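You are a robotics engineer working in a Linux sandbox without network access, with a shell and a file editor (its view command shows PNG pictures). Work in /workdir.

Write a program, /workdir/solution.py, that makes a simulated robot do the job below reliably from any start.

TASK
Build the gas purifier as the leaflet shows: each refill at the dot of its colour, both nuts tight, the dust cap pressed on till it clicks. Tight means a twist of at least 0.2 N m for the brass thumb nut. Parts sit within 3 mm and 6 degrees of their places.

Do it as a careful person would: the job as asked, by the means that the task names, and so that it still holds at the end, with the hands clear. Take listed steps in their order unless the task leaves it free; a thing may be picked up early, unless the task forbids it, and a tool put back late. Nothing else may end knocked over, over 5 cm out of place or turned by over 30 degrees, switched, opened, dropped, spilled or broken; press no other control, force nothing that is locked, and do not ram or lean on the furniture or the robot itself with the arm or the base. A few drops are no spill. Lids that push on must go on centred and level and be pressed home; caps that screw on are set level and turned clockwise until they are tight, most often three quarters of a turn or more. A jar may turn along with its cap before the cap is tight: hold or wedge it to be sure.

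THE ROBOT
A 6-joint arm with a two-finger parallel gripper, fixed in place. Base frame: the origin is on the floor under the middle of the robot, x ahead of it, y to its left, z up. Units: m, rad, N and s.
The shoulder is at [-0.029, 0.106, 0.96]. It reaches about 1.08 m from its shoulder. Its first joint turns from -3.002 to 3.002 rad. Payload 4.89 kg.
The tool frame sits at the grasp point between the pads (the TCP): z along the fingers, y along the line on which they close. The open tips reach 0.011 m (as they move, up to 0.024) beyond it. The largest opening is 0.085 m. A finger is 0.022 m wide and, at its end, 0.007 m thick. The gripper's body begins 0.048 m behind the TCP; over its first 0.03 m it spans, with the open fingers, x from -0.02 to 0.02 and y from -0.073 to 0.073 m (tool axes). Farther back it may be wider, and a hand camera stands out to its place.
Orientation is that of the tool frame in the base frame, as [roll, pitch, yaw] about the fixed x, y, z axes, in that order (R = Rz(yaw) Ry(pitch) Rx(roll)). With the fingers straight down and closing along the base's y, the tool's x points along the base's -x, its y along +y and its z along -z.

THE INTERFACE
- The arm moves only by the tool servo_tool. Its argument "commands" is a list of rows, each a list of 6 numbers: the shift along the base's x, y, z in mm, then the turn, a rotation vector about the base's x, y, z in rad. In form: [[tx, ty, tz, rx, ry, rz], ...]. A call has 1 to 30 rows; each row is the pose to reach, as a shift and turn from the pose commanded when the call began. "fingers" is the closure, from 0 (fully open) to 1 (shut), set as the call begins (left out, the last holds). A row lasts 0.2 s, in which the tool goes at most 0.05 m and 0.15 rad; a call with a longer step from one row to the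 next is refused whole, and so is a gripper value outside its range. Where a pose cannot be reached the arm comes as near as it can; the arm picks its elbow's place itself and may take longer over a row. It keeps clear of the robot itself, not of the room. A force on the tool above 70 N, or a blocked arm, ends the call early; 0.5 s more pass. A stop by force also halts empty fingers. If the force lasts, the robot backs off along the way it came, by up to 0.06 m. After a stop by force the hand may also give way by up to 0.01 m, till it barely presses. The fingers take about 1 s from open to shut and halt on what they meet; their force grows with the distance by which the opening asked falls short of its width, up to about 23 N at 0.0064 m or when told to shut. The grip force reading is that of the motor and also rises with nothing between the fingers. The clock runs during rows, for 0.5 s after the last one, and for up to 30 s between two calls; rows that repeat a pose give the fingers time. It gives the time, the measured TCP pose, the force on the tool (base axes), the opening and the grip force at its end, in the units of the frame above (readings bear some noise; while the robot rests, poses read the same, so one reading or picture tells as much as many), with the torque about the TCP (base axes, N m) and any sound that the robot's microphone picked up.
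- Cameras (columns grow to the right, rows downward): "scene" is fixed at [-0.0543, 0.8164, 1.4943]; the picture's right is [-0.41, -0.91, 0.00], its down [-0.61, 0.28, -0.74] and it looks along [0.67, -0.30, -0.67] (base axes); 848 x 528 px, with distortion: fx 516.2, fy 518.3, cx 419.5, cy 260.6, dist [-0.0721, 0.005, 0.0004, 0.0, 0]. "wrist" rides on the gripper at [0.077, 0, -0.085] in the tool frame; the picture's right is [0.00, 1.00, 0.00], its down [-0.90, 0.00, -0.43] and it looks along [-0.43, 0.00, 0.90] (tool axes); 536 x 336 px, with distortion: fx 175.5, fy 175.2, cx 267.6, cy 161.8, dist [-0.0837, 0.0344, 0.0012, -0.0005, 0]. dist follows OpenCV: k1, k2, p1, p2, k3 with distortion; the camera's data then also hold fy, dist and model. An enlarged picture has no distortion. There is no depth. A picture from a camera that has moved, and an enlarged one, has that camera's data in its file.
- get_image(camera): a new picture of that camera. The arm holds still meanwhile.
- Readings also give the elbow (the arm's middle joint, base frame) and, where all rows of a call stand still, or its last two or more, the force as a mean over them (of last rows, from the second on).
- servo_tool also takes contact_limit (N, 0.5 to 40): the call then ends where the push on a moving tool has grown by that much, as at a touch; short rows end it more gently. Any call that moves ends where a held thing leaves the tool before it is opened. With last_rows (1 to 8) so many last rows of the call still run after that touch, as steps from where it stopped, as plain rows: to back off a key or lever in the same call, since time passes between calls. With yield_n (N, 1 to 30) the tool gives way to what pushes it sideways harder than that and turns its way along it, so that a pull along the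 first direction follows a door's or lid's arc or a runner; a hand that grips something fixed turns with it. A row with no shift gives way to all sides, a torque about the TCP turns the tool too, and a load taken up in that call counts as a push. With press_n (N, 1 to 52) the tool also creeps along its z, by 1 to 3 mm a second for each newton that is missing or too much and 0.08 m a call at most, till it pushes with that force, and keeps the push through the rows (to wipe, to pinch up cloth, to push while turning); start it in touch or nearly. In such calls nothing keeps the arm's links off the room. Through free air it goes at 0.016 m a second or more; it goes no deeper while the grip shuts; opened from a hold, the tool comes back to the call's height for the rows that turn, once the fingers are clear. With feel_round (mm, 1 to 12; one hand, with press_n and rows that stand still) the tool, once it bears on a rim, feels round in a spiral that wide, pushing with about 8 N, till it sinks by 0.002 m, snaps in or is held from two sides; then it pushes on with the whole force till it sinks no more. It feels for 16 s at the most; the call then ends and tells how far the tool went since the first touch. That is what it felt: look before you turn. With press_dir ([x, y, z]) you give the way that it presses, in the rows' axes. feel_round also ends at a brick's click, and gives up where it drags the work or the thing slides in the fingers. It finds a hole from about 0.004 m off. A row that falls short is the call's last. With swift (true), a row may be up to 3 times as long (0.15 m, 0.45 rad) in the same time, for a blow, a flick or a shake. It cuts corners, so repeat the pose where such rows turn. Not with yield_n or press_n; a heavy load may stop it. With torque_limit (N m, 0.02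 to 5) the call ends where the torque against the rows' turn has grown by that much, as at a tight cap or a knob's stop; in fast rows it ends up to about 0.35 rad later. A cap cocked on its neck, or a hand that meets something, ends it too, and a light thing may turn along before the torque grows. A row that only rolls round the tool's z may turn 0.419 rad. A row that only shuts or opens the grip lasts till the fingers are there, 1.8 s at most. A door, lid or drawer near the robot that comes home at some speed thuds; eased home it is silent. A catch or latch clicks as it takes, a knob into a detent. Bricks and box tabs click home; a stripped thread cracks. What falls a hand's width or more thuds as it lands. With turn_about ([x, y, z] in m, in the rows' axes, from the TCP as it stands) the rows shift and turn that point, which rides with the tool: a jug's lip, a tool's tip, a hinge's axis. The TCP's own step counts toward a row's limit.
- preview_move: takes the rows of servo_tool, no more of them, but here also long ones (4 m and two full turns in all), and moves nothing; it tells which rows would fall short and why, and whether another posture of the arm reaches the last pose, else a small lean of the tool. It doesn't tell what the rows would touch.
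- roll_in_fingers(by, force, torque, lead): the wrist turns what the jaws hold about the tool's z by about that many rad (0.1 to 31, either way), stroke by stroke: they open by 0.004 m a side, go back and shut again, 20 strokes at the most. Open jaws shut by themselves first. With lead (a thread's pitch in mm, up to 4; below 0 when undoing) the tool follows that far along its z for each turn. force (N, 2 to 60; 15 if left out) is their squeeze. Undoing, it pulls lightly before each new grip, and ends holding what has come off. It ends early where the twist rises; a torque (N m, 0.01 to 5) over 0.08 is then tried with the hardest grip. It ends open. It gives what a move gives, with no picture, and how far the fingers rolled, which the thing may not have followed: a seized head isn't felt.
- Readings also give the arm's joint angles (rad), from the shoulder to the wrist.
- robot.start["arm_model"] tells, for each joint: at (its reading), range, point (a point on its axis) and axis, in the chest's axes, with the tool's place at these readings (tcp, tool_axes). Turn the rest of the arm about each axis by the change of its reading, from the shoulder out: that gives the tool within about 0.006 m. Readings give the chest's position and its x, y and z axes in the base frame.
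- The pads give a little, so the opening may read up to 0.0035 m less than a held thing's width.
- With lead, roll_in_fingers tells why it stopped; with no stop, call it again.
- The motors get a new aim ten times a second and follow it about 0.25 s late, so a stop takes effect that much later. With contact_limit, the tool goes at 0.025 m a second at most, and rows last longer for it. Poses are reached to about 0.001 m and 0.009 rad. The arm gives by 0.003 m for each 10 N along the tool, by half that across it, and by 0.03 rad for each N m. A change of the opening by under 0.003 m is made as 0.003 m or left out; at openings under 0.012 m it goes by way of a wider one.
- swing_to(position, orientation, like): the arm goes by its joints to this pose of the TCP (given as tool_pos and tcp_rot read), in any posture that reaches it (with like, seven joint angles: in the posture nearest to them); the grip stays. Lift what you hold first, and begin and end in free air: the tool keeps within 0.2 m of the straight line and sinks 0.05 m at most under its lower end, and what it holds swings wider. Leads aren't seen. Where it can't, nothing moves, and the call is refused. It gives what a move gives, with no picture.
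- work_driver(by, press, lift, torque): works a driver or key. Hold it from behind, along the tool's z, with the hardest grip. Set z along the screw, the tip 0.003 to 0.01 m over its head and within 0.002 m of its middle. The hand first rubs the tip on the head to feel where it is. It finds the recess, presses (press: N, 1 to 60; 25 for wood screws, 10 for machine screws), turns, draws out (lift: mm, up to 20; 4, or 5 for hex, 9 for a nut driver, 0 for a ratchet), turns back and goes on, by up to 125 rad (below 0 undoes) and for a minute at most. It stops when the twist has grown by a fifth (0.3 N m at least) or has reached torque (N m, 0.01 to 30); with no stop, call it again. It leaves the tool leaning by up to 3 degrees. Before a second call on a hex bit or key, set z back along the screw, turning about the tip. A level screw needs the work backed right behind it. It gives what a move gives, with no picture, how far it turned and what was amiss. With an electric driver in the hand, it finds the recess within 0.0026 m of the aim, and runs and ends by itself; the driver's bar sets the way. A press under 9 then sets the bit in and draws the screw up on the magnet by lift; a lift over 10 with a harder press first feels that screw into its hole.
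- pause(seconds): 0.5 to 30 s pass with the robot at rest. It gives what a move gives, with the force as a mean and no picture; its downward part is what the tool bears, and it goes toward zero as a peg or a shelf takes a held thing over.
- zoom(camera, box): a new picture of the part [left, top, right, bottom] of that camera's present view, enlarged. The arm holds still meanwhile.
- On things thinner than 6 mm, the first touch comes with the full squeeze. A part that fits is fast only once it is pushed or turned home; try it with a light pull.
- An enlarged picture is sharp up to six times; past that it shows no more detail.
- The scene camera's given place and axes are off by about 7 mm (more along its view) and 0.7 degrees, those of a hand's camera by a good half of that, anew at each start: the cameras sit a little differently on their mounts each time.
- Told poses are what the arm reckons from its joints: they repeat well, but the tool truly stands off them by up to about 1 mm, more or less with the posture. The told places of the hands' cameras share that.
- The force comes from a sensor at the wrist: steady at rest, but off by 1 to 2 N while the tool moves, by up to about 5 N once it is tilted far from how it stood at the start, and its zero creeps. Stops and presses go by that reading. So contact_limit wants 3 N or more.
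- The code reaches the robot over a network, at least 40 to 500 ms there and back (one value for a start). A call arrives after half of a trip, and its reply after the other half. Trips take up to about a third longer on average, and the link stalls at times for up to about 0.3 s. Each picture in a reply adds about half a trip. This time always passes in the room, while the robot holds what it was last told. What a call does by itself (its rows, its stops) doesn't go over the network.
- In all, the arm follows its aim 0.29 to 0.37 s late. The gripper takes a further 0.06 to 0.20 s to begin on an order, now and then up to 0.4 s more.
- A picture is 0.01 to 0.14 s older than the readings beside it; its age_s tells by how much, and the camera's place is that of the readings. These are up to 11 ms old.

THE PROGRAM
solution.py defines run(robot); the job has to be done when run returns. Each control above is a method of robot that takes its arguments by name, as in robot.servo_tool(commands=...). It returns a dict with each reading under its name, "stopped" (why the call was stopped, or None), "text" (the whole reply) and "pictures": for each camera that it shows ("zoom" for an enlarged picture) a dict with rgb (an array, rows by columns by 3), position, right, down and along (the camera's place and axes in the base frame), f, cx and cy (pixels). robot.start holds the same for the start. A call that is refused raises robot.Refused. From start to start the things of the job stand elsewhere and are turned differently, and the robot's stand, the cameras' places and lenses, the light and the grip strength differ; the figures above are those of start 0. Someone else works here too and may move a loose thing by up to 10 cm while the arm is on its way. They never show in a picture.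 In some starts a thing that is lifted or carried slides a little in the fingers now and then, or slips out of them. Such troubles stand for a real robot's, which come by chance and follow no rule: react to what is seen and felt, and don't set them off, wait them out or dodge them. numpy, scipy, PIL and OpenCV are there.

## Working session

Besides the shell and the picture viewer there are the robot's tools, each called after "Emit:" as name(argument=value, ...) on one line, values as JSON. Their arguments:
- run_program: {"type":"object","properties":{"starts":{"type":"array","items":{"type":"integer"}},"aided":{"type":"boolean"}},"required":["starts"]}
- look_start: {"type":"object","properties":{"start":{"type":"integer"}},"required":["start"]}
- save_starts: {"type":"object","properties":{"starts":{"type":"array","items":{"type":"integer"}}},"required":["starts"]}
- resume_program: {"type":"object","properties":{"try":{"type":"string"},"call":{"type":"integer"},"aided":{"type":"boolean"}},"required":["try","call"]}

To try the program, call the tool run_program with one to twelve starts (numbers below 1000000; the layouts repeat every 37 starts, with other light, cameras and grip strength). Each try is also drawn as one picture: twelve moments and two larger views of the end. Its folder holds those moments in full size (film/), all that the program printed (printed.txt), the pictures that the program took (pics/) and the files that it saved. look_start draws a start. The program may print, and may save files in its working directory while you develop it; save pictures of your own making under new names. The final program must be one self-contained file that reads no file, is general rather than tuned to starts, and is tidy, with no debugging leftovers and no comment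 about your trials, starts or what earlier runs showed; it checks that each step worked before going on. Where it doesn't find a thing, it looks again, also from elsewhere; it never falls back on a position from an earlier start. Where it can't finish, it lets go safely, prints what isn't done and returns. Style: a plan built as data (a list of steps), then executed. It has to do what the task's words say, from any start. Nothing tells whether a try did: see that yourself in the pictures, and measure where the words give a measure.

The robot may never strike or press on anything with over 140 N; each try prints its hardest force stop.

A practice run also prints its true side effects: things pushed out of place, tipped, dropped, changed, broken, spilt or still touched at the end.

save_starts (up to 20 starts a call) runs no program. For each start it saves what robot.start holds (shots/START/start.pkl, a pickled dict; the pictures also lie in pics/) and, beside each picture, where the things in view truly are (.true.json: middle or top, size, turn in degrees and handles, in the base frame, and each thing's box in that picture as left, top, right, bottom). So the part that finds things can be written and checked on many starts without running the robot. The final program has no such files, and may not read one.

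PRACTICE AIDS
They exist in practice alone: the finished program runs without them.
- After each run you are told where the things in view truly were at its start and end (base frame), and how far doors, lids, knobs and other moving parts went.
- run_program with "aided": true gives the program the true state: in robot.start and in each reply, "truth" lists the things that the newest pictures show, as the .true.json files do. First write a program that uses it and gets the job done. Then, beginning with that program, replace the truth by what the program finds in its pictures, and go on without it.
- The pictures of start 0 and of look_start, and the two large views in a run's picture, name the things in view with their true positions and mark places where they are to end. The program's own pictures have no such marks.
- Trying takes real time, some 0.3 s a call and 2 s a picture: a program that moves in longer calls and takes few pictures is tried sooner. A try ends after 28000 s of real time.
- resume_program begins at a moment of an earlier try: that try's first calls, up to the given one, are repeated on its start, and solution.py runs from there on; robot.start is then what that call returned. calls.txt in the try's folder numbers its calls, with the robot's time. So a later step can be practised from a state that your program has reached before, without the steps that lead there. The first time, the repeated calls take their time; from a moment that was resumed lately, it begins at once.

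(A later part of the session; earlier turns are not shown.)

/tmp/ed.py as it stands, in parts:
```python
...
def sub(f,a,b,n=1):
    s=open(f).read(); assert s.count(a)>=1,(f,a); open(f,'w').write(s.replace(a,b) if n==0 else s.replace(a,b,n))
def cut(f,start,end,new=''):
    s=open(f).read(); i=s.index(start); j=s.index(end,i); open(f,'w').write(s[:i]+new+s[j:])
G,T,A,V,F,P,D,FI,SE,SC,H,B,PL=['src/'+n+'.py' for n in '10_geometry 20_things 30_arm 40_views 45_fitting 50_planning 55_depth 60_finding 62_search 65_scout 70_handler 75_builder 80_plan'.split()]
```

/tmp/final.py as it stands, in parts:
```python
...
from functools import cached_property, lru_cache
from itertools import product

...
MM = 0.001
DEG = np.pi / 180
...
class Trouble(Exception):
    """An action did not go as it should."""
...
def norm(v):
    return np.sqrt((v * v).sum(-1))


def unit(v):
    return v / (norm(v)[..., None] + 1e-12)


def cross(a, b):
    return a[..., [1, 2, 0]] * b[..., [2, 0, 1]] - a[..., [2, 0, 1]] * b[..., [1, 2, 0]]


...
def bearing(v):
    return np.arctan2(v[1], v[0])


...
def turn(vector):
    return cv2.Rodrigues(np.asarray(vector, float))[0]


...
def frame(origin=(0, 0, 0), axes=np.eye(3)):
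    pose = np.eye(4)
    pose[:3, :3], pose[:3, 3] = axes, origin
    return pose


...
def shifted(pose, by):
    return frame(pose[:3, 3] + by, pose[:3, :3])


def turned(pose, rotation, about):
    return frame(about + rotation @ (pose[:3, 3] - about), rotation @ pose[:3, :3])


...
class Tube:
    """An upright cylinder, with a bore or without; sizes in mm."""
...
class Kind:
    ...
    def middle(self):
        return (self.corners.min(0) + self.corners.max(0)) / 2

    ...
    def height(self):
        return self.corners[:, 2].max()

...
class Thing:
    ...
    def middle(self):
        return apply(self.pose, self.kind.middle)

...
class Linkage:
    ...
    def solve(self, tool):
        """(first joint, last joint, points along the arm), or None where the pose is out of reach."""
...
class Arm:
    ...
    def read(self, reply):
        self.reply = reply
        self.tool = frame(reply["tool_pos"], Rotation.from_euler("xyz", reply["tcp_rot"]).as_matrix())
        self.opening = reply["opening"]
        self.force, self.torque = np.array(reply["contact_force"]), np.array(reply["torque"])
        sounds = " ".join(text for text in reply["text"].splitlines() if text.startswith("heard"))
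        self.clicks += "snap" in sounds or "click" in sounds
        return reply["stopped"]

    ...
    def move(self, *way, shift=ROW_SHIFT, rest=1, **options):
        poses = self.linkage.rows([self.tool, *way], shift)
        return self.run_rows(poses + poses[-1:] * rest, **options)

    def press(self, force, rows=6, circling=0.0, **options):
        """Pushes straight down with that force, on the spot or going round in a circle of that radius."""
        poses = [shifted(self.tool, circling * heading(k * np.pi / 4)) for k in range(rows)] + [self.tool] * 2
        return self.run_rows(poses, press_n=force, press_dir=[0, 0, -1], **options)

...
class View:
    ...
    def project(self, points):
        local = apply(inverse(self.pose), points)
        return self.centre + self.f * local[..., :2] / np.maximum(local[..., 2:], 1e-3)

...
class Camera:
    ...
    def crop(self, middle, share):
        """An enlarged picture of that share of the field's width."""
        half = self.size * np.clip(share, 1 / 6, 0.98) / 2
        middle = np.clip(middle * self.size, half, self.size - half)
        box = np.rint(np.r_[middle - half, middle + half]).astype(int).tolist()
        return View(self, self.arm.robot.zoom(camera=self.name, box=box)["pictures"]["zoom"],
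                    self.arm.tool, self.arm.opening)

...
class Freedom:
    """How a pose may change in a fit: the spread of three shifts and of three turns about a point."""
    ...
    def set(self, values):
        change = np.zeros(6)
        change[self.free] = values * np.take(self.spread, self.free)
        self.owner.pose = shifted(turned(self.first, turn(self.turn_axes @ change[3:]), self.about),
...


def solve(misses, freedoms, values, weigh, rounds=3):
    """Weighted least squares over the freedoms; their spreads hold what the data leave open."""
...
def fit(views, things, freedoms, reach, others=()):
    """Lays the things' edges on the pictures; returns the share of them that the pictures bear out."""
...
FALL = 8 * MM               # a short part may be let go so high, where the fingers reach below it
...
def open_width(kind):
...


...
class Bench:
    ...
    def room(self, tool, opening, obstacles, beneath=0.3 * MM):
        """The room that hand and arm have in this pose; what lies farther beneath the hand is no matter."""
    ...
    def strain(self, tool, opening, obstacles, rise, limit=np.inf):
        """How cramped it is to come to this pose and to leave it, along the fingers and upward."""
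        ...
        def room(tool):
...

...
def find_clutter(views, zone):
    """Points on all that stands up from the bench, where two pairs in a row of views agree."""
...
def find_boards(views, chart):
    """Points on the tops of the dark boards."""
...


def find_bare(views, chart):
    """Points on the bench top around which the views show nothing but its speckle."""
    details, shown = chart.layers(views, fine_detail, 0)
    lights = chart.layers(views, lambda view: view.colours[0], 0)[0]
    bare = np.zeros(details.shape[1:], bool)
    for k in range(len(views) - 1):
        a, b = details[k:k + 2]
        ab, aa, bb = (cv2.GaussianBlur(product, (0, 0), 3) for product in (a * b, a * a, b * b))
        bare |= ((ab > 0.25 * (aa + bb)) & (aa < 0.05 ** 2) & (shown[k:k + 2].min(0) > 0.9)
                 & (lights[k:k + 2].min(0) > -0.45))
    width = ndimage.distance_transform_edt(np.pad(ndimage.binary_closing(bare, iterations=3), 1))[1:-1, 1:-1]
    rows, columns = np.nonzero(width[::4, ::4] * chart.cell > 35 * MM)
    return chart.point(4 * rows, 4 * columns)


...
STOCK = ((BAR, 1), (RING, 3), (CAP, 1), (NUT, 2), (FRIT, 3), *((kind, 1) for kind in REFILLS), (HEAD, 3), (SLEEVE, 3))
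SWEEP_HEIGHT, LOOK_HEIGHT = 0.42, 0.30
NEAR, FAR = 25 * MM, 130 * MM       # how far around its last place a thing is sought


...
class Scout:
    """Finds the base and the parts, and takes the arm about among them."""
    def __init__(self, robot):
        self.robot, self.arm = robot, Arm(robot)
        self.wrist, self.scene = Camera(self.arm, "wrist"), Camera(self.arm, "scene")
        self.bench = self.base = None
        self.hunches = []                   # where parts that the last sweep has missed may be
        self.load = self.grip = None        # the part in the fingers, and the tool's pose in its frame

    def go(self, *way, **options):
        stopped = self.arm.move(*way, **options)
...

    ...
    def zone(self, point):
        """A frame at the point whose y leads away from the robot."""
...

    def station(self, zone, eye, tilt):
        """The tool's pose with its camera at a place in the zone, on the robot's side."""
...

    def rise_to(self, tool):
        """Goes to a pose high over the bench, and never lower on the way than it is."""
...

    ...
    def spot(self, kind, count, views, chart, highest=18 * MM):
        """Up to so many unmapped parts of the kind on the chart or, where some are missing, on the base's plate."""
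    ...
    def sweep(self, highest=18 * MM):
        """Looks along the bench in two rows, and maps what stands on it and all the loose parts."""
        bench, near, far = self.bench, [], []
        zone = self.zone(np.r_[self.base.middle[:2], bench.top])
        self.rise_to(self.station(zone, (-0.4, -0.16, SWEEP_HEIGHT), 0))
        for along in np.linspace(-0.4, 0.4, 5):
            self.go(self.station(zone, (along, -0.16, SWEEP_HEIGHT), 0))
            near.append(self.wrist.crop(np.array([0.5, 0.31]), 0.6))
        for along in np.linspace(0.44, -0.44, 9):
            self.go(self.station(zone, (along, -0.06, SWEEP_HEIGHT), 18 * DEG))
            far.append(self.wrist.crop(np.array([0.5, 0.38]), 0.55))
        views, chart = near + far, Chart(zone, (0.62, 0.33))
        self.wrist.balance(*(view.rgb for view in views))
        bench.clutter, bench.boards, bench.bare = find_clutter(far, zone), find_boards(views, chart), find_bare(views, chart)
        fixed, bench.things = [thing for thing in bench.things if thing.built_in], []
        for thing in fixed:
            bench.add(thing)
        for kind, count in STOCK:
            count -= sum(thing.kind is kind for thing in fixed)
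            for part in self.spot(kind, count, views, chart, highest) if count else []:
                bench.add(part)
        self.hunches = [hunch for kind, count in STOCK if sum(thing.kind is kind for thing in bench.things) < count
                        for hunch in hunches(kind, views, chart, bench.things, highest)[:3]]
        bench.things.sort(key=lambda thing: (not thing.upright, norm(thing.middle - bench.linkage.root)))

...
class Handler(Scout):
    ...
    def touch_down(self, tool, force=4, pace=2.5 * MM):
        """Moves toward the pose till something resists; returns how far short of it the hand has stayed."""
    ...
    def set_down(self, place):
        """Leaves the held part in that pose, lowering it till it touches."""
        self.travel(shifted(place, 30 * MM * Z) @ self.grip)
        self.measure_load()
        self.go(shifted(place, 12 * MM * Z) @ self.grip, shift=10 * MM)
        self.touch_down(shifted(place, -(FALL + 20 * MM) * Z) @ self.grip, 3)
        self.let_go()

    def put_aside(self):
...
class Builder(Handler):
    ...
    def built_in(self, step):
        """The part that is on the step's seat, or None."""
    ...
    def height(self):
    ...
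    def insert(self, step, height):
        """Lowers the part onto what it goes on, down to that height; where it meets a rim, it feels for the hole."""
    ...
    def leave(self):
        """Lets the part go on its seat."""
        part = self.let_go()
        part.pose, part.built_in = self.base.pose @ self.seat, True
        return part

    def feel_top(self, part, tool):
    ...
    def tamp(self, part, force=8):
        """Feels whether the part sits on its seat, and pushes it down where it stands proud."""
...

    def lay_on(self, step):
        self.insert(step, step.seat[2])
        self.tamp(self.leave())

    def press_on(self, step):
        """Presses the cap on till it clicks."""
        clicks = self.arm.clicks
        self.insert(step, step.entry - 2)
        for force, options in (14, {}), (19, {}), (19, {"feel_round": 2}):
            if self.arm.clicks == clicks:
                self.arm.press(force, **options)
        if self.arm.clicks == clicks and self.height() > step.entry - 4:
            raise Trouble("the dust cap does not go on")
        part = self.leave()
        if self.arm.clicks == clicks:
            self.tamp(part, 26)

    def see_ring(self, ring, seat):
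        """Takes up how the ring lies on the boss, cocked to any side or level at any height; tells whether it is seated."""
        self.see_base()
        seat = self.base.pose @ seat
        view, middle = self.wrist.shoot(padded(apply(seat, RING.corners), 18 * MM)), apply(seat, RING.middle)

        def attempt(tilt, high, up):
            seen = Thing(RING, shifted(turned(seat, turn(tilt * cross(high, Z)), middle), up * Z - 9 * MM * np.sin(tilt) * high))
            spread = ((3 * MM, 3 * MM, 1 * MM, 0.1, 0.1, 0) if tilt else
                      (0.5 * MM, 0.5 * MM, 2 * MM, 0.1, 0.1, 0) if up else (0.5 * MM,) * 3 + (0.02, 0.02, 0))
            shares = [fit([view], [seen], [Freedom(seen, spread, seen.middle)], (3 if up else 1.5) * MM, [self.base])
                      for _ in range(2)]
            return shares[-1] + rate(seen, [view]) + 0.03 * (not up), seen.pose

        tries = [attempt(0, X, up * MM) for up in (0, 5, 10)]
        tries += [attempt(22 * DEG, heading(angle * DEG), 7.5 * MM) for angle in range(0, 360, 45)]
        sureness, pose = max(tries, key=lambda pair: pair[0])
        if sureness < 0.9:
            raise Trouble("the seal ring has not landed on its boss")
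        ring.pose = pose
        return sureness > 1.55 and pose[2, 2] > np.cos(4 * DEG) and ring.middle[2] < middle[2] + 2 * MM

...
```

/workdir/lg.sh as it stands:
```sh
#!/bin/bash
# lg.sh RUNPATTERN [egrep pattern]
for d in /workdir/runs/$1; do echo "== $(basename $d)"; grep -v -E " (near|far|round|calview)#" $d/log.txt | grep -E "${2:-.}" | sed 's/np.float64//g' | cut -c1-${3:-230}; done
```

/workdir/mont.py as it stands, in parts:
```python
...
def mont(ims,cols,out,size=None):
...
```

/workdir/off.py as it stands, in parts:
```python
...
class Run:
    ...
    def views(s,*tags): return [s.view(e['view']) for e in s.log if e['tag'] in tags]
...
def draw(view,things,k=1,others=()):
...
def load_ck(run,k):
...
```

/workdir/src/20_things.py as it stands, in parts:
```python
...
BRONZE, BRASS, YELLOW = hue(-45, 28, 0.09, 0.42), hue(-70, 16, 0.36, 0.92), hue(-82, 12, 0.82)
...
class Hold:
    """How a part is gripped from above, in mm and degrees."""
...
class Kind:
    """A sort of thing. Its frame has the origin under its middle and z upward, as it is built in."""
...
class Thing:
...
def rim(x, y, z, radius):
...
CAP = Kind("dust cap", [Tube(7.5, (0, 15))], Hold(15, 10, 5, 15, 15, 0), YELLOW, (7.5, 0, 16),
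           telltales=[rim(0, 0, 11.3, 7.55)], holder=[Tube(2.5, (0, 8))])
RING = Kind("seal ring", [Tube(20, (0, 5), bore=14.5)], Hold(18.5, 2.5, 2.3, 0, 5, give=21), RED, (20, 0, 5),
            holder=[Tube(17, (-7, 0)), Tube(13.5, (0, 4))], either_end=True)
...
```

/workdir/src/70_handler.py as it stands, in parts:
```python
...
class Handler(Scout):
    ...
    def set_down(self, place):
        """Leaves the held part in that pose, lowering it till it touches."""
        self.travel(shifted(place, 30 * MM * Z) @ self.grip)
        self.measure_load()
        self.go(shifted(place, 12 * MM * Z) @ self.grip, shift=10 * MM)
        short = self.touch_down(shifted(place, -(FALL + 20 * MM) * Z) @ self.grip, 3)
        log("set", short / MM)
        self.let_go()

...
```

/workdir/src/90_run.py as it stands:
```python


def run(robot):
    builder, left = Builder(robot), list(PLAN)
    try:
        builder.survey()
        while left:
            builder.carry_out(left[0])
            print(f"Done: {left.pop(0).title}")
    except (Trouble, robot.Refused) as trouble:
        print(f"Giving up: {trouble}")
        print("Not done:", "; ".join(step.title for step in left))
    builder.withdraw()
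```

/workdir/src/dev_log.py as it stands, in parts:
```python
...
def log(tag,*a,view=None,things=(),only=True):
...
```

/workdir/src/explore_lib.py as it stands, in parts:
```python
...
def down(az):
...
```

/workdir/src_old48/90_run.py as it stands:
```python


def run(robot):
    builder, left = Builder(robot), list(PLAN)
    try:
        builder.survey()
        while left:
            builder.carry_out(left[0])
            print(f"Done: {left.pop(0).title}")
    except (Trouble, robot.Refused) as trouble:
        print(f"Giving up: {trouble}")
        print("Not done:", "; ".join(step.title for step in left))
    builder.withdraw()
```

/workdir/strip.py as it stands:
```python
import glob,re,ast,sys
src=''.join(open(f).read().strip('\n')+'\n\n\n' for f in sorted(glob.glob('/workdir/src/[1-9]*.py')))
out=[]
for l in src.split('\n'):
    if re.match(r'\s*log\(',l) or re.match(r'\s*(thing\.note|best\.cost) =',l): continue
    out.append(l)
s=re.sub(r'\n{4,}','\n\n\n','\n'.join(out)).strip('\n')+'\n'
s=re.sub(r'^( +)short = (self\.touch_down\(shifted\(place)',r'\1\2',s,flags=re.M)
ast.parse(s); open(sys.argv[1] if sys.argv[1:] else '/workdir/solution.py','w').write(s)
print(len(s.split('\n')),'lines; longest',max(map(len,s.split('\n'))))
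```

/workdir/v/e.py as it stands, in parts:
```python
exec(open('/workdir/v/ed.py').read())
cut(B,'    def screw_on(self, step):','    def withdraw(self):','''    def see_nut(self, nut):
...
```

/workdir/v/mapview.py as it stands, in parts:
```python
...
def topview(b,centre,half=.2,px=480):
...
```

```bash
cd /workdir; cat > v/t.py <<'E'
import sys; sys.argv=['x']
src=open('/workdir/v/mapview.py').read().split("if __name__")[0]
exec(src)
ims=[]
R=Run('053_start25')
for k in (7,8,10):
    B=load_ck('053_start25',k); b=B.bench
    ims.append(topview(b,np.array([.46,.80,.75]),.16,600))
vs=R.views('far'); p=np.array([.46,.80,.78])
v=min(vs[:9],key=lambda v:norm(v.project(p)-v.size/2)); 
ims.append(cv2.resize(draw(v,[],1),(960,600)))
mont([cv2.resize(i,(480,480)) if i.shape[0]==i.shape[1] else cv2.resize(i[:,180:780],(480,480)) for i in ims],4,'v/a.png')
E
timeout 300 python3 v/t.py
```

```text
(no output)
```

View /workdir/v/a.png

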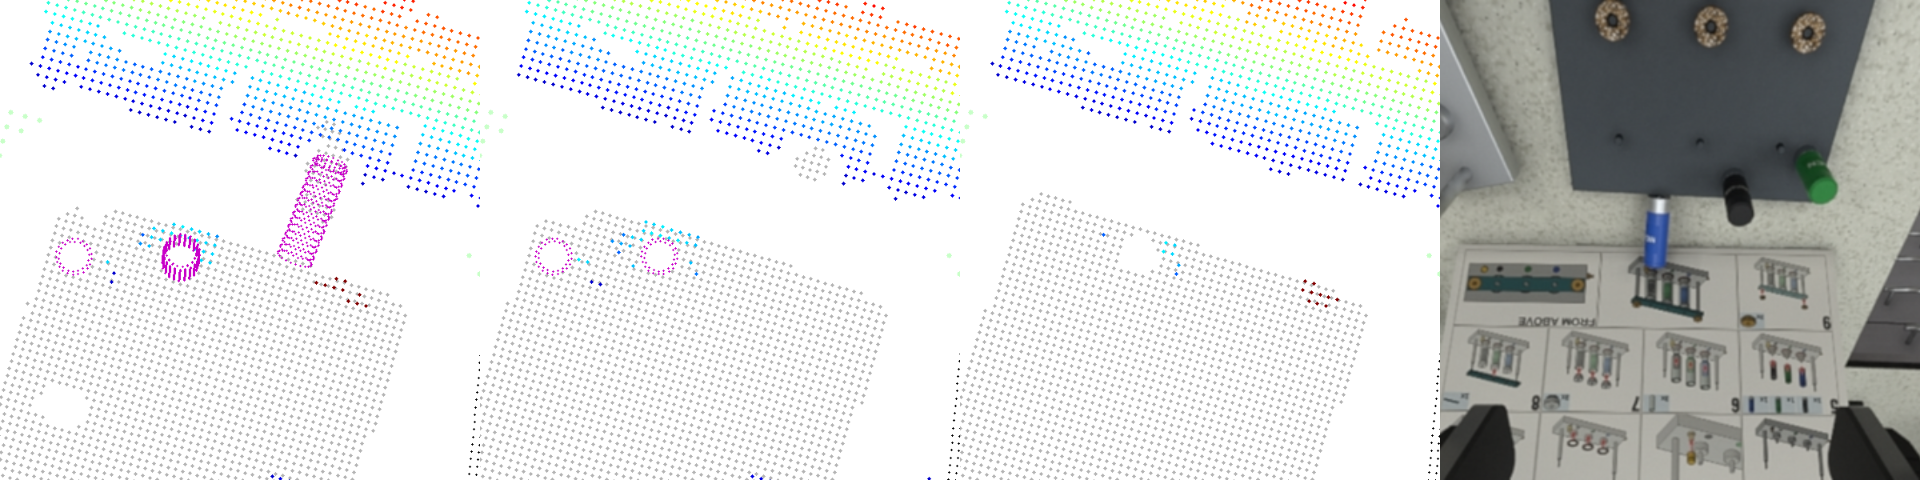

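```bash
cd /workdir; ./lg.sh '053_start25*' '' 170 | awk '/STEP 5/,/STEP 7/' | grep -v -E 'miss|lined|down |spot (clamp|thumb|sleeve|blue|green|black)' | head -70; ./lg.sh '053_start29*' '' 170 | awk '/STEP 16/,/DONE/' | grep -v -E 'lined|down |spot' | head -70
```

```text
 564.7 STEP 5 frit at the green dot call 262
 572.9 spot frit [((1.73), array([358., 697., 769.]), 0)]
 572.9 tumbled 1.31 [357.58 697.09 768.69]
 572.9 seek#80 frit 1.31 [-0.30 0.89 -0.21] 13.10 0.00
 572.9 carry 0.68 0 -100
 576.9 hover#82 0.90 0.88 [-0.06 0.45 0.12]
 582.3 grip 23.50 32.60 [0.00 0.40 0.30]
 585.7 TROUBLE stopped in row 5: the held thing left the tool; the commanded pose is now the measured one
 626.2 spot frit [((1.23), array([311., 733., 768.]), 0), ((0.86), array([491., 418., 765.]), 90)]
 664.1 spot frit [((1.26), array([310., 734., 769.]), 0)]
 664.1 tumbled 0.79 [309.98 734.31 769.55]
 664.1 tumbled 1.01 [309.99 731.84 771.42]
 664.1 seek#98 frit 1.01 [-0.86 -0.97 3.73] 8.19 46.96
 664.1 carry 1.58 5 -100
 679.3 hover#100 0.87 0.73 [-0.10 -1.60 0.05]
 684.7 grip 23.50 32.90 [0.40 0.30 -2.00]
 689.9 base#101 1.00 [1.00 1.00 1.00] [-0.44 -0.59 0.18] 0.92
 689.9 load#102 0.68 [0.68 0.45 0.36] [-0.13 0.37 0.03] [0.00 -0.08 0.00] 23.50
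 698.8 load#103 0.67 [0.67 0.45 0.44] [-0.27 0.60 -0.03] [-0.00 -0.08 0.00] 23.50
 698.8 base#104 1.00 [1.00 1.00 1.00] [-0.39 0.35 0.01] -0.20
 708.2 lower [-0.26 -0.42 19.00] [0.90 0.00 -0.30] [-0.02 0.13 -0.02]
 714.8 feel 0]] | stopped in row 8: it sank and bears again, or is held from two sides; the commanded pose is now the measured one
 716.3 lower [-0.49 -0.57 -0.40] [0.60 1.30 0.40] [-0.12 0.07 0.00]
 723.8 top -1.79 [0.20 0.10 1.20]
 725.3 STEP 6 frit at the black dot call 337
 734.9 spot frit []
 734.9 tumbled 0.49 [491.67 419.16 764.20]
 734.9 seek frit not found
 747.8 spot frit []
 756.4 spot frit []
 756.4 tumbled 0.51 [491.56 418.52 765.64]
 756.4 seek frit not found
 805.7 spot frit [((1.73), array([305., 750., 768.]), 0)]
 844.3 spot frit [((1.66), array([304., 750., 769.]), 0)]
 844.3 tumbled 1.18 [304.02 750.47 769.28]
 844.3 seek#129 frit 1.18 [-0.53 0.43 1.01] 13.69 0.00
 844.3 carry 2.34 5 -50
 848.2 hover#131 0.89 0.84 [-0.40 0.53 0.18]
 853.6 grip 23.50 33.00 [2.70 -1.60 -0.30]
 860.5 base#132 1.00 [1.00 1.00 1.00] [0.39 -0.54 -0.50] -0.04
 860.5 load#133 0.80 [0.80 0.44 0.45] [0.08 0.49 -0.02] [-0.01 -0.03 -0.00] 23.50
 869.5 load#134 0.80 [0.80 0.51 0.43] [0.00 0.55 -0.05] [-0.00 -0.00 -0.00] 23.50
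 869.5 base#135 1.00 [1.00 1.00 1.00] [-0.65 0.31 -0.31] -0.41
 877.6 lower [-0.22 0.26 -0.03] [-0.10 0.10 0.30] [0.01 0.01 0.02]
 885.3 top -1.22 [0.00 -0.10 0.60]
 886.6 STEP 7 blue refill at its dot call 411
1277.1 STEP 16 clamp bar over the studs call 586
1285.5 tumbled 1.27 [693.43 43.43 765.51]
1285.5 seek#178 clamp bar 1.27 [-1.67 -1.01 -2.11] -0.79 29.88
1285.5 carry 16.17 0 0
1297.2 hover#180 0.94 0.76 [-0.47 1.15 0.08]
1303.5 grip 31.90 24.80 [-0.30 0.50 0.90]
1312.3 base#181 1.00 [1.00 1.00 1.00] [-0.47 0.56 -0.42] -0.93
1312.3 load#182 0.70 [0.70 0.68 0.40] [-0.23 -0.49 0.31] [-0.00 -0.39 -0.15] 31.90
1318.1 load#183 0.72 [0.71 0.72 0.42] [-0.11 -0.53 0.64] [-0.00 -0.50 -0.16] 31.90
1320.7 miss 0.88 1.67
1322.1 miss 0.80 1.26
1323.6 miss 0.68 0.81
1325.1 miss 0.77 1.36
1326.5 miss 0.68 0.78
1328.5 lower [0.00 0.02 26.64] [-0.10 -0.50 -1.70] [-0.06 0.17 -0.01]
1336.0 feel 0]] | stopped in row 8: it sank and bears again, or is held from two sides; the commanded pose is now the measured one
1337.6 lower [2.00 1.54 -0.37] [0.70 0.00 -1.90] [0.00 0.12 0.00]
1345.5 top 0.05 [0.50 0.20 1.10]
1347.0 STEP 17 thumb nut at the blue end call 617
1354.5 ends 5.00 -74.30
1354.5 tumbled 1.32 [616.95 243.83 764.81]
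1354.5 seek#185 thumb nut 1.32 [-0.42 -0.60 0.02] 8.66 0.00
1354.5 carry 0.19 0 -80
1358.4 hover#187 0.98 0.93 [-1.34 -0.31 -0.03]
1364.0 grip 26.90 25.50 [-0.10 0.00 0.50]
1371.8 base#188 1.00 [1.00 1.00 1.00] [-0.21 0.28 -0.40] 1.69
1371.8 load#189 0.89 [0.89 0.87 0.03] [0.06 -0.30 -0.04] [0.01 -0.12 0.00] 26.90
1377.1 load#190 0.94 [0.94 0.90 0.05] [0.11 -0.31 0.01] [0.01 -0.18 0.00] 26.90
1377.1 base#191 1.00 [1.00 1.00 1.00] [0.21 -0.13 -0.35] -0.08
1380.5 miss 0.62 0.09
1383.0 lower [-0.12 -0.59 7.77] [-0.50 0.40 0.80] [0.02 0.07 0.04]
1388.1 nut#192 0.93 [-107.97 33.34 165.24] [-107.78 34.61 221.49]
1456.5 roll None 0]] | fingers rolled: 17.104 | strokes: 6 [0.04 0.07 0.00] 40.30
1458.5 nut#193 0.76 [-109.31 34.31 161.06] [-108.97 35.27 183.89]
1523.5 roll None 0]] | fingers rolled: 15.882 | strokes: 6 [-0.04 0.07 0.00] 40.30
1525.3 nut#194 0.65 [-109.30 34.72 157.92] [-108.90 35.48 184.69]
1564.0 roll the twist at the wrist rose to the torque asked for 0]] | fingers rolled: 5.341 | strokes: 4 | stopped: the twist at the wrist rose to the torque asked for [-
1565.9 nut#195 0.99 [-107.47 33.72 159.18] [-109.25 35.98 186.59]
1568.7 STEP 18 thumb nut at the black end call 655
1576.8 ends 4.97 -74.27
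1576.8 tumbled 1.17 [722.20 151.65 765.49]
1576.8 seek#197 thumb nut 1.17 [-0.77 -1.39 1.42] 8.69 5.95
1576.8 carry 0.32 0 -80
1589.5 hover#199 0.97 0.97 [-0.43 1.28 -0.14]
1595.0 grip 26.90 25.20 [0.20 -0.10 1.00]
1600.6 base#200 1.00 [1.00 1.00 1.00] [-0.20 -1.39 0.09] -1.51
1600.6 load#201 0.92 [0.92 0.91 0.27] [0.09 -0.33 0.04] [0.01 -0.04 -0.00] 26.90
1605.9 load#202 0.89 [0.89 0.85 0.04] [0.08 -0.31 0.03] [0.01 -0.06 -0.00] 26.90
1605.9 base#203 1.00 [1.00 1.00 1.00] [-0.07 0.13 0.03] 0.60
1609.4 miss 0.23 0.05
1611.3 lower [-0.04 -0.15 15.79] [0.30 0.20 -0.80] [-0.02 0.07 -0.01]
1617.7 feel 0]] | stopped in row 8: it sank and bears again, or is held from two sides; the commanded pose is now the measured one
1619.1 lower [-0.20 -0.63 7.29] [0.50 0.50 0.00] [0.02 0.05 -0.02]
1626.6 nut#204 0.89 [108.05 33.43 165.22] [108.26 33.88 221.47]
1694.8 roll None 0]] | fingers rolled: 17.279 | strokes: 7 [-0.01 0.10 0.02] 40.80
1696.7 nut#205 0.86 [106.54 34.92 161.19] [107.58 35.73 184.77]
1761.3 roll None 0]] | fingers rolled: 15.708 | strokes: 6 [-0.02 0.08 -0.01] 40.80
1763.2 nut#206 0.83 [106.77 34.80 158.32] [107.94 35.79 185.07]
1801.8 roll the twist at the wrist rose to the torque asked for 0]] | fingers rolled: 4.887 | strokes: 4 | stopped: the twist at the wrist rose to the torque asked for [-
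1803.7 nut#207 0.88 [108.58 33.81 159.04] [107.09 35.80 187.37]
1806.5 STEP 19 first thumb nut still tight call 695
1808.9 nut#208 0.98 [-107.86 34.13 159.21] [-108.00 33.24 221.07]
1825.1 roll the twist at the wrist rose to the torque asked for 0]] | fingers rolled: 0.017 | strokes: 2 | stopped: the twist at the wrist rose to the torque asked for [0
1827.0 nut#209 0.98 [-108.25 34.17 159.48] [-108.63 34.02 187.87]
1829.7 DONE 
```

```bash
cd /workdir; cp -r src src_old53; python3 - <<'E'
exec(open('/workdir/v/ed.py').read())
R='/workdir/src/90_run.py'
# retries with the part already on its seat
sub(B,"""    def lay_on(self, step):
        self.insert(step, step.seat[2])
        self.tamp(self.leave())
""","""    def lay_on(self, step):
        \"\"\"Sets the held part on its seat, and feels that it is down.\"\"\"
        if self.load:
            self.insert(step, step.seat[2])
            self.leave()
        self.tamp(self.built_in(step))
""")
cut(B,"    def press_on(self, step):","    def see_ring(",'''    def press_on(self, step):
        """Presses the cap on till it clicks: in the fingers first, then with their tips."""
        clicks = self.arm.clicks
        if self.load:
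            self.insert(step, step.entry - 2)
            for force, options in (14, {}), (19, {}), (19, {"feel_round": 2}):
                if self.arm.clicks == clicks:
                    self.arm.press(force, **options)
                    log("press", self.height(), self.arm.force)
            if self.arm.clicks == clicks and self.height() > step.entry - 4:
                raise Trouble("the dust cap does not go on")
            self.leave()
        if self.arm.clicks == clicks:
            self.tamp(self.built_in(step), 26)

''')
sub(B,"""        part.pose, part.built_in = self.base.pose @ self.seat, True
        return part
""","""        part.pose, part.built_in = self.base.pose @ self.seat, True
""")
# varied sweeps
sub(SC,"""        self.hunches = [] ""","""        self.variations = cycle(SWEEP_VARIATIONS)
        self.hunches = [] """)
sub(SC,"""SWEEP_HEIGHT, LOOK_HEIGHT = 0.42, 0.30
""","""SWEEP_HEIGHT, LOOK_HEIGHT = 0.42, 0.30
SWEEP_VARIATIONS = [frame(aside * MM * X, turn(slant * DEG * Z)) for aside, slant in ((0, 0), (30, 5), (-30, -5))]
""")
sub(SC,"zone = self.zone(np.r_[self.base.middle[:2], bench.top])\n        self.rise_to(self.station(zone, (-0.4","zone = self.zone(np.r_[self.base.middle[:2], bench.top]) @ next(self.variations)\n        self.rise_to(self.station(zone, (-0.4")
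sub(G,"from itertools import product","from itertools import cycle, product")
sub(D,"for product in (a * b, a * a, b * b))","for image in (a * b, a * a, b * b))")
sub(D,"cv2.GaussianBlur(product,","cv2.GaussianBlur(image,")
sub(H,"""        short = self.touch_down(shifted(place, -(FALL + 20 * MM) * Z) @ self.grip, 3)
        log("set", short / MM)
""","""        self.touch_down(shifted(place, -(FALL + 20 * MM) * Z) @ self.grip, 3)
        log("set", (self.arm.tool - place @ self.grip)[2, 3] / MM)
""")
E
cat v/ed.py; python3 strip.py /tmp/final.py; awk 'length>120{print FILENAME":"FNR": "$0}' /tmp/final.py; ls shots/0; python3 -c "
import json;print(json.load(open([f for f in __import__('glob').glob('shots/0/**/*true.json',recursive=True)][0]))[:1] if 0 else '')"
```

```text
import os; os.chdir('/workdir')
def sub(f,a,b,n=1):
    s=open(f).read(); assert s.count(a)>=1,(f,a); open(f,'w').write(s.replace(a,b) if n==0 else s.replace(a,b,n))
def cut(f,start,end,new=''):
    s=open(f).read(); i=s.index(start); j=s.index(end,i); open(f,'w').write(s[:i]+new+s[j:])
G,T,A,V,F,P,D,FI,SE,SC,H,B,PL=['src/'+n+'.py' for n in '10_geometry 20_things 30_arm 40_views 45_fitting 50_planning 55_depth 60_finding 62_search 65_scout 70_handler 75_builder 80_plan'.split()]
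2221 lines; longest 142
/tmp/final.py:346: REFILLS = [Kind(f"{colour} refill", [Tube(12, (0, 69)), Tube(10, (69, 72))], Hold(24, 58, 12, 15, 72), tint, (12, 14, 72), 14,
/tmp/final.py:357: NUT = Kind("thumb nut", [Tube(6.7, (0, 4)), Tube(13.5, (4, 14), bore=3.4)], Hold(26.8, 9, 4, 0, 14), BRASS, (13.5, 4, 14),
/tmp/final.py:836:     """Grips on a short part in which the pads cover enough of its length, each with its cost; the first tilt is the best."""
/tmp/final.py:862:     """The poses from which grips on the part are reckoned. A leaning ring counts as flat, and is taken where it is level."""
/tmp/final.py:931:         rows = np.array([(*spot[:2], FALL * (kind.short or not kind.round), bearing(self.linkage.root - spot) + yaw * DEG, tilt * DEG)
/tmp/final.py:1350:     """A short thing in the pose that its edges fit best, of all in which it may have come to rest, and how sure that is."""
/tmp/final.py:1358:     slants = [turn(yaw * DEG * Z) @ turn(tilt * DEG * Y) for tilt, step in ((0, 360), (20, 60), (42, 36), (65, 30), (90, 24))
/tmp/final.py:1531:         bench.clutter, bench.boards, bench.bare = find_clutter(far, zone), find_boards(views, chart), find_bare(views, chart)
/tmp/final.py:1755:             room = max(bench.room(turned(there, turn(angle * DEG * Z), spot), opening, obstacles) for angle in (65, 90, 115))
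/tmp/final.py:2068:         """Takes up how the ring lies on the boss, cocked to any side or level at any height; tells whether it is seated."""
/tmp/final.py:2074:             seen = Thing(RING, shifted(turned(seat, turn(tilt * cross(high, Z)), middle), up * Z - 9 * MM * np.sin(tilt) * high))
/tmp/final.py:2097:                     + sum(self.bench.strain(shifted(tool, by), open_width(RING), obstacles, 0.16) for by in (0 * off, aside)))
/tmp/final.py:2106:         self.arm.move(shifted(self.arm.tool, (tool - self.arm.tool)[:3, 3] * [1, 1, 0] + 0.7 * MM * unit(off)), shift=2 * MM, contact_limit=3)
/tmp/final.py:2131:         """Takes up where the nut is on its stud; returns how far over its seat it stands, or None if it is not there."""
/tmp/final.py:2135:             tries.append((fit([view], [seen], [Freedom(seen, (1 * MM, 1 * MM, 3 * MM, 0, 0, 0), seen.middle)], 3 * MM), seen.pose))
pics
start.pkl
```

```bash
cd /workdir; python3 - <<'E'
exec(open('/workdir/v/ed.py').read())
sub(T,"""REFILLS = [Kind(f"{colour} refill", [Tube(12, (0, 69)), Tube(10, (69, 72))], Hold(24, 58, 12, 15, 72), tint, (12, 14, 72), 14,
                drawn=[Tube(12, (0, 14)), Tube(12, (14, 68.7))], marks=[rim(0, 0, 72, 10), rim(0, 0, 0, 4.6)])
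""","""REFILLS = [Kind(f"{colour} refill", [Tube(12, (0, 69)), Tube(10, (69, 72))], Hold(24, 58, 12, 15, 72),
                tint, (12, 14, 72), 14,
                drawn=[Tube(12, (0, 14)), Tube(12, (14, 68.7))], marks=[rim(0, 0, 72, 10), rim(0, 0, 0, 4.6)])
""")
cut(T,'NUT = Kind("thumb nut"','holder=[Tube(2.5, (0, 8))])\n',"""NUT = Kind("thumb nut", [Tube(6.7, (0, 4)), Tube(13.5, (4, 14), bore=3.4)], Hold(26.8, 9, 4, 0, 14),
           BRASS, (13.5, 4, 14), drawn=[Tube(13.45, (4.4, 13.9), bore=3.4)],
           telltales=[rim(0, 0, -0.5, 7), rim(0, 0, 4, 7.2)], """)
sub(P,"Grips on a short part in which the pads cover enough of its length, each with its cost; the first tilt is the best.","Grips in which the pads cover enough of a short part, each with its cost; the first tilt is the best.")
sub(P,"The poses from which grips on the part are reckoned. A leaning ring counts as flat, and is taken where it is level.","The poses from which grips are reckoned. A leaning ring counts as flat, and is taken where it is level.")
sub(P,"""        rows = np.array([(*spot[:2], FALL * (kind.short or not kind.round), bearing(self.linkage.root - spot) + yaw * DEG, tilt * DEG)
""","""        fall = FALL if kind.short or not kind.round else 0
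        rows = np.array([(*spot[:2], fall, bearing(self.linkage.root - spot) + yaw * DEG, tilt * DEG)
""")
sub(SE,"A short thing in the pose that its edges fit best, of all in which it may have come to rest, and how sure that is.","How sure a short thing is, and the thing in that of its resting poses which its edges fit best.")
sub(SE,"""    slants = [turn(yaw * DEG * Z) @ turn(tilt * DEG * Y) for tilt, step in ((0, 360), (20, 60), (42, 36), (65, 30), (90, 24))
""","""    slants = [turn(yaw * DEG * Z) @ turn(tilt * DEG * Y)
              for tilt, step in ((0, 360), (20, 60), (42, 36), (65, 30), (90, 24))
""")
sub(SC,"""        bench.clutter, bench.boards, bench.bare = find_clutter(far, zone), find_boards(views, chart), find_bare(views, chart)
""","""        bench.clutter = find_clutter(far, zone)
        bench.boards, bench.bare = find_boards(views, chart), find_bare(views, chart)
""")
sub(H,"""            room = max(bench.room(turned(there, turn(angle * DEG * Z), spot), opening, obstacles) for angle in (65, 90, 115))
""","""            room = max(bench.room(turned(there, turn(angle * DEG * Z), spot), opening, obstacles)
                       for angle in (65, 90, 115))
""")
sub(B,"Takes up how the ring lies on the boss, cocked to any side or level at any height; tells whether it is seated.","Takes up how the ring lies on the boss, cocked or level; tells whether it is seated.")
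sub(B,"""            seen = Thing(RING, shifted(turned(seat, turn(tilt * cross(high, Z)), middle), up * Z - 9 * MM * np.sin(tilt) * high))
""","""            cocked = turned(seat, turn(tilt * cross(high, Z)), middle)
            seen = Thing(RING, shifted(cocked, up * Z - 9 * MM * np.sin(tilt) * high))
""")
sub(B,"""                    + sum(self.bench.strain(shifted(tool, by), open_width(RING), obstacles, 0.16) for by in (0 * off, aside)))
""","""                    + sum(self.bench.strain(pose, open_width(RING), obstacles, 0.16)
                          for pose in (tool, shifted(tool, aside))))
""")
sub(B,"""        self.arm.move(shifted(self.arm.tool, (tool - self.arm.tool)[:3, 3] * [1, 1, 0] + 0.7 * MM * unit(off)), shift=2 * MM, contact_limit=3)
""","""        inward = (tool - self.arm.tool)[:3, 3] * [1, 1, 0] + 0.7 * MM * unit(off)
        self.arm.move(shifted(self.arm.tool, inward), shift=2 * MM, contact_limit=3)
""")
sub(B,"Takes up where the nut is on its stud; returns how far over its seat it stands, or None if it is not there.","Takes up where the nut is on its stud; returns its height over its seat, or None if it is not there.")
sub(B,"""            tries.append((fit([view], [seen], [Freedom(seen, (1 * MM, 1 * MM, 3 * MM, 0, 0, 0), seen.middle)], 3 * MM), seen.pose))
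""","""            freedom = Freedom(seen, (1 * MM, 1 * MM, 3 * MM, 0, 0, 0), seen.middle)
            tries.append((fit([view], [seen], [freedom], 3 * MM), seen.pose))
""")
E
python3 strip.py /tmp/final.py; awk 'length>120{print FILENAME":"FNR": "$0}' /tmp/final.py; tail -8 src/20_things.py
cat > v/unused.py <<'E'
import ast,sys,re
src=open(sys.argv[1]).read(); tree=ast.parse(src)
names=[n.id for n in ast.walk(tree) if isinstance(n,ast.Name) and isinstance(n.ctx,ast.Load)]+[n.attr for n in ast.walk(tree) if isinstance(n,ast.Attribute) and isinstance(n.ctx,ast.Load)]
used=set(names)
for n in ast.walk(tree):
    if isinstance(n,(ast.FunctionDef,ast.ClassDef)) and n.name not in used and not n.name.startswith('__'): print('unused def',n.name)
    if isinstance(n,(ast.Import,ast.ImportFrom)):
        for a in n.names:
            if (a.asname or a.name) not in used: print('unused import',a.name)
    if isinstance(n,ast.Attribute) and isinstance(n.ctx,ast.Store) and n.attr not in used: print('unused attr',n.attr,n.lineno)
for n in tree.body:
    if isinstance(n,ast.Assign):
        for t in ast.walk(n):
            if isinstance(t,ast.Name) and isinstance(t.ctx,ast.Store) and t.id not in used: print('unused const',t.id)
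for f in ast.walk(tree):
    if isinstance(f,ast.FunctionDef):
        L={n.id for n in ast.walk(f) if isinstance(n,ast.Name) and isinstance(n.ctx,ast.Load)}
        S={n.id for n in ast.walk(f) if isinstance(n,ast.Name) and isinstance(n.ctx,ast.Store)}|{a.arg for a in f.args.args}
        for x in S-L-{'_','self'}: print('unused local',f.name,x)
import builtins
defined={n.id for n in ast.walk(tree) if isinstance(n,ast.Name) and isinstance(n.ctx,ast.Store)}|{n.name for n in ast.walk(tree) if isinstance(n,(ast.FunctionDef,ast.ClassDef,ast.ExceptHandler))}|{a.arg for n in ast.walk(tree) if isinstance(n,ast.arguments) for a in n.args+[x for x in (n.vararg,n.kwarg) if x]}|{(a.asname or a.name) for n in ast.walk(tree) if isinstance(n,(ast.Import,ast.ImportFrom)) for a in n.names}|set(dir(builtins))
for n in ast.walk(tree):
    if isinstance(n,ast.Name) and n.id not in defined: print('undefined',n.id,n.lineno)
E
python3 v/unused.py /tmp/final.py
cat > v/t.py <<'E'
exec(open('/workdir/off.py').read())
import pickle,json
for n in range(37):
    st=pickle.load(open(f'/workdir/shots/{n}/start.pkl','rb'))
    class R0: Refused=Exception; start=st
    log=lambda *a,**k:None
    S=Scout(R0())
    T=json.load(open(glob.glob(f'/workdir/shots/{n}/pics/*scene*.true.json')[0]))
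    T=T['things'] if isinstance(T,dict) else T
    b=[t for t in T if 'base' in t['name']][0]; m=np.array(b['middle'])
    out=[]
    for var in SWEEP_VARIATIONS:
        zone=S.zone(np.r_[m[:2],.75])@var
        tools=[S.station(zone,(a,-.16,SWEEP_HEIGHT),0) for a in np.linspace(-.4,.4,5)]+[S.station(zone,(a,-.06,SWEEP_HEIGHT),18*DEG) for a in np.linspace(.44,-.44,9)]
        out.append(sum(S.arm.linkage.solve(t) is None for t in tools))
    print(n,out,end=' | ')
E
timeout 600 python3 v/t.py
```

```text
2230 lines; longest 120
HEAD = Kind("sleeve head", [Tube(14, (0, 8)), Tube(18, (8, 20)), Tube(2, (20, 28))], Hold(35.5, 14, 4, 5, 20),
            steel_tint, (18, 8, 20), 3, drawn=[Tube(18, (8, 20))],
            telltales=[rim(0, 0, 20, 3.7), rim(0, 0, 2.7, 14.3), rim(0, 0, 5.3, 14.3)], holder=[Tube(16, (0, 3))])
BAR = Kind("clamp bar", [Box((-122, 122), (-16, 16), (0, 12))], Hold(32, 6, 4, 0, 12), TEAL, (16, -122, 122),
           marks=[rim(x, 0, 12, 3.25 if abs(x) > 100 else 4.6) for x in (-108, *COLUMNS, 108)], round=False)
NUT = Kind("thumb nut", [Tube(6.7, (0, 4)), Tube(13.5, (4, 14), bore=3.4)], Hold(26.8, 9, 4, 0, 14),
           BRASS, (13.5, 4, 14), drawn=[Tube(13.45, (4.4, 13.9), bore=3.4)],
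           telltales=[rim(0, 0, -0.5, 7), rim(0, 0, 4, 7.2)], holder=[Tube(2.5, (0, 8))])
unused def run
unused attr torque 493
unused const _
unused const _
unused const _
unused const _
unused const _
unused local glass_tint light
unused local edges eye
unused local rule light
undefined rest 515Traceback (most recent call last):
  File "/workdir/v/t.py", line 10, in <module>
    b=[t for t in T if 'base' in t['name']][0]; m=np.array(b['middle'])
                                                           ~^^^^^^^^^^
KeyError: 'middle'
```

```bash
cd /workdir; head -c 600 $(ls shots/0/pics/*scene*.true.json); sed -i "s/m=np.array(b\['middle'\])/m=np.array(b.get('middle') or b.get('position') or b.get('at') or b.get('top'))/" v/t.py; timeout 600 python3 v/t.py
```

```text
{"time_s": 0.0, "things": [{"name": "purifier base", "centre": [0.662, 0.518, 0.838], "size": [0.265, 0.086, 0.175], "yaw": 160.0, "tilt": 0, "foot_top_z": [0.75, 0.925], "box": [388, 180, 436, 325]}, {"name": "red seal ring", "centre": [0.316, 0.699, 0.768], "size": [0.04, 0.04, 0.005], "yaw": -48.0, "tilt": 0, "foot_top_z": [0.766, 0.771], "box": [379, 433, 406, 458]}, {"name": "bronze frit", "centre": [0.368, 0.745, 0.768], "size": [0.025, 0.024, 0.009], "yaw": -48.0, "tilt": 0, "foot_top_z": [0.764, 0.773], "box": [344, 420, 361, 437]}, {"name": "blue moisture refill", "centre": [0.569, 0.Traceback (most recent call last):
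  File "/workdir/v/t.py", line 13, in <module>
    zone=S.zone(np.r_[m[:2],.75])@var
                      ~^^^^
IndexError: too many indices for array: array is 0-dimensional, but 1 were indexed
```

```bash
cd /workdir; sed -i "s/b.get('middle') or/b.get('centre') or/" v/t.py; timeout 600 python3 v/t.py
```

```text
0 [2, 3, 3] | 1 [0, 1, 1] | 2 [2, 3, 3] | 3 [0, 0, 0] | 4 [0, 1, 1] | 5 [0, 0, 0] | 6 [2, 1, 1] | 7 [0, 1, 1] | 8 [0, 1, 1] | 9 [2, 3, 3] | 10 [0, 1, 1] | 11 [0, 0, 0] | 12 [0, 0, 0] | 13 [0, 0, 0] | 14 [2, 3, 3] | 15 [0, 0, 0] | 16 [2, 3, 3] | 17 [0, 1, 1] | 18 [0, 1, 1] | 19 [2, 3, 3] | 20 [0, 1, 1] | 21 [0, 1, 1] | 22 [0, 0, 0] | 23 [0, 0, 0] | 24 [0, 1, 1] | 25 [0, 1, 1] | 26 [0, 0, 0] | 27 [2, 3, 3] | 28 [0, 1, 1] | 29 [0, 1, 1] | 30 [2, 3, 3] | 31 [0, 0, 0] | 32 [0, 1, 1] | 33 [0, 1, 1] | 34 [0, 1, 1] | 35 [2, 3, 3] | 36 [0, 1, 0] | 
```

```bash
cd /workdir; python3 - <<'E'
exec(open('/workdir/v/ed.py').read())
sub(SC,"SWEEP_VARIATIONS = [frame(aside * MM * X, turn(slant * DEG * Z)) for aside, slant in ((0, 0), (30, 5), (-30, -5))]\n",
"SWEEP_VARIATIONS = [frame(np.array([aside, -back, 0]) * MM, turn(slant * DEG * Z))\n                    for aside, back, slant in ((0, 0, 0), (-30, 30, 5), (30, 30, -5))]\n")
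cut(SC,"        zone = self.zone(np.r_[self.base.middle[:2], bench.top]) @","        views, chart = near + far",'''        zone = self.zone(np.r_[self.base.middle[:2], bench.top])
        track = zone @ next(self.variations)        # so that no sweep repeats the errors of the one before
        self.rise_to(self.station(track, (-0.4, -0.16, SWEEP_HEIGHT), 0))
        for along in np.linspace(-0.4, 0.4, 5):
            self.go(self.station(track, (along, -0.16, SWEEP_HEIGHT), 0))
            near.append(self.wrist.crop(np.array([0.5, 0.31]), 0.6))
            log("near", view=near[-1])
        for along in np.linspace(0.44, -0.44, 9):
            self.go(self.station(track, (along, -0.06, SWEEP_HEIGHT), 18 * DEG))
            far.append(self.wrist.crop(np.array([0.5, 0.38]), 0.55))
            log("far", view=far[-1])
''')
sub(A,"""        self.force, self.torque = np.array(reply["contact_force"]), np.array(reply["torque"])
""","""        self.force, self.torque = np.array(reply["contact_force"]), np.array(reply["torque"])  # log
""")
E
grep -n 'arm\.force\|arm\.reply\|self\.reply\|self\.force' /tmp/final.py
python3 - <<'E'
s=open('/workdir/v/t.py').read()
s=s.replace("out.append(sum(S.arm.linkage.solve(t) is None for t in tools))","""L=S.arm.linkage; up,fo=L.upper,L.fore
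        def need(t):
            for ex in range(-60,90,3):
                L.fore=fo+ex*MM
                if L.solve(t) is not None: break
            L.fore=fo
            return ex-12
        out.append(max(map(need,tools)))""")
open('/workdir/v/t.py','w').write(s)
E
timeout 900 python3 v/t.py
```

```text
490:        self.reply = reply
493:        self.force, self.torque = np.array(reply["contact_force"]), np.array(reply["torque"])
0 [33, 27, 27] | 1 [-33, -42, -39] | 2 [27, 21, 21] | 3 [-60, -69, -69] | 4 [-33, -39, -39] | 5 [-57, -63, -63] | 6 [-6, -15, -15] | 7 [-36, -42, -45] | 8 [-18, -24, -27] | 9 [6, 0, 0] | 10 [-54, -60, -63] | 11 [-66, -72, -72] | 12 [-72, -72, -72] | 13 [-72, -72, -72] | 14 [24, 18, 18] | 15 [-72, -72, -72] | 16 [6, 0, -3] | 17 [-51, -57, -60] | 18 [-21, -27, -30] | 19 [9, 3, 3] | 20 [-27, -33, -33] | 21 [-33, -39, -42] | 22 [-63, -69, -72] | 23 [-57, -66, -69] | 24 [-24, -30, -30] | 25 [-30, -36, -39] | 26 [-66, -72, -72] | 27 [18, 12, 12] | 28 [-39, -45, -48] | 29 [-36, -42, -42] | 30 [6, 0, -3] | 31 [-72, -72, -72] | 32 [-33, -39, -39] | 33 [-27, -33, -33] | 34 [-30, -39, -39] | 35 [3, -3, -3] | 36 [-54, -60, -63] | 
```

```bash
cd /workdir; sed -n 14,46p runs/053_start27/calls.txt | cut -c1-220; grep -l 'short' runs/05*/calls.txt | head; grep -h -i 'short' runs/05*/calls.txt | cut -c1-250 | head
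```

```text
14 24.2 s servo_tool
15 27.1 s servo_tool
16 27.3 s zoom
17 29.4 s servo_tool
18 29.5 s zoom
19 31.6 s servo_tool
20 31.7 s zoom
21 33.8 s servo_tool
22 34.0 s zoom
23 36.0 s servo_tool
24 36.2 s zoom
25 37.7 s servo_tool
26 37.8 s zoom
27 39.5 s servo_tool
28 39.6 s zoom
29 41.4 s servo_tool
30 41.5 s zoom
31 43.2 s servo_tool
32 43.3 s zoom
33 45.2 s servo_tool
34 45.3 s zoom
35 47.0 s servo_tool
36 47.1 s zoom
37 48.9 s servo_tool
38 49.0 s zoom
39 50.7 s servo_tool
40 50.8 s zoom
41 52.5 s servo_tool
42 52.7 s zoom
43 86.7 s servo_tool
44 86.8 s zoom
45 88.8 s servo_tool
46 88.9 s zoom
```

```bash
cd /workdir; cat > v/t2.py <<'E'
exec(open('/workdir/off.py').read())
for run in ('053_start27','049_start14','042_start2'):
    R=Run(run); vs=R.views('near','far')[:14]
    B=load_ck(run,0); zone=B.zone(np.r_[B.base.middle[:2],B.bench.top])
    tools=[B.station(zone,(a,-.16,SWEEP_HEIGHT),0) for a in np.linspace(-.4,.4,5)]+[B.station(zone,(a,-.06,SWEEP_HEIGHT),18*DEG) for a in np.linspace(.44,-.44,9)]
    print(run,[ (round(norm((t-v.tool)[:3,3])/MM), B.arm.linkage.solve(t) is not None) for t,v in zip(tools,vs)])
E
timeout 300 python3 v/t2.py; ls runs | grep -E '_start(0|2)$'
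```

```text
053_start27 [(1, True), (0, True), (1, True), (0, True), (0, True), (34, False), (1, True), (0, True), (0, True), (0, True), (1, True), (1, True), (1, True), (36, False)]
049_start14 [(1, True), (1, True), (1, True), (1, True), (1, True), (50, False), (0, True), (1, True), (1, True), (1, True), (1, True), (1, True), (1, True), (38, False)]
042_start2 [(0, True), (1, True), (0, True), (1, True), (1, True), (56, False), (0, True), (0, True), (1, True), (1, True), (1, True), (1, True), (1, True), (50, False)]
009_start0
009_start2
012_start0
012_start2
013_start0
014_start0
015_start0
016_start0
017_start0
018_start0
019_start2
020_start2
021_start0
022_start0
023_start0
023_start2
024_start0
024_start2
025_start0
025_start2
026_start0
026_start2
029_start0
029_start2
030_start0
030_start2
031_start0
031_start2
032_start0
032_start2
033_start0
033_start2
034_start2
035_start2
036_start2
037_start2
038_start2
039_start2
040_start2
041_start2
042_start2
043_start2
```

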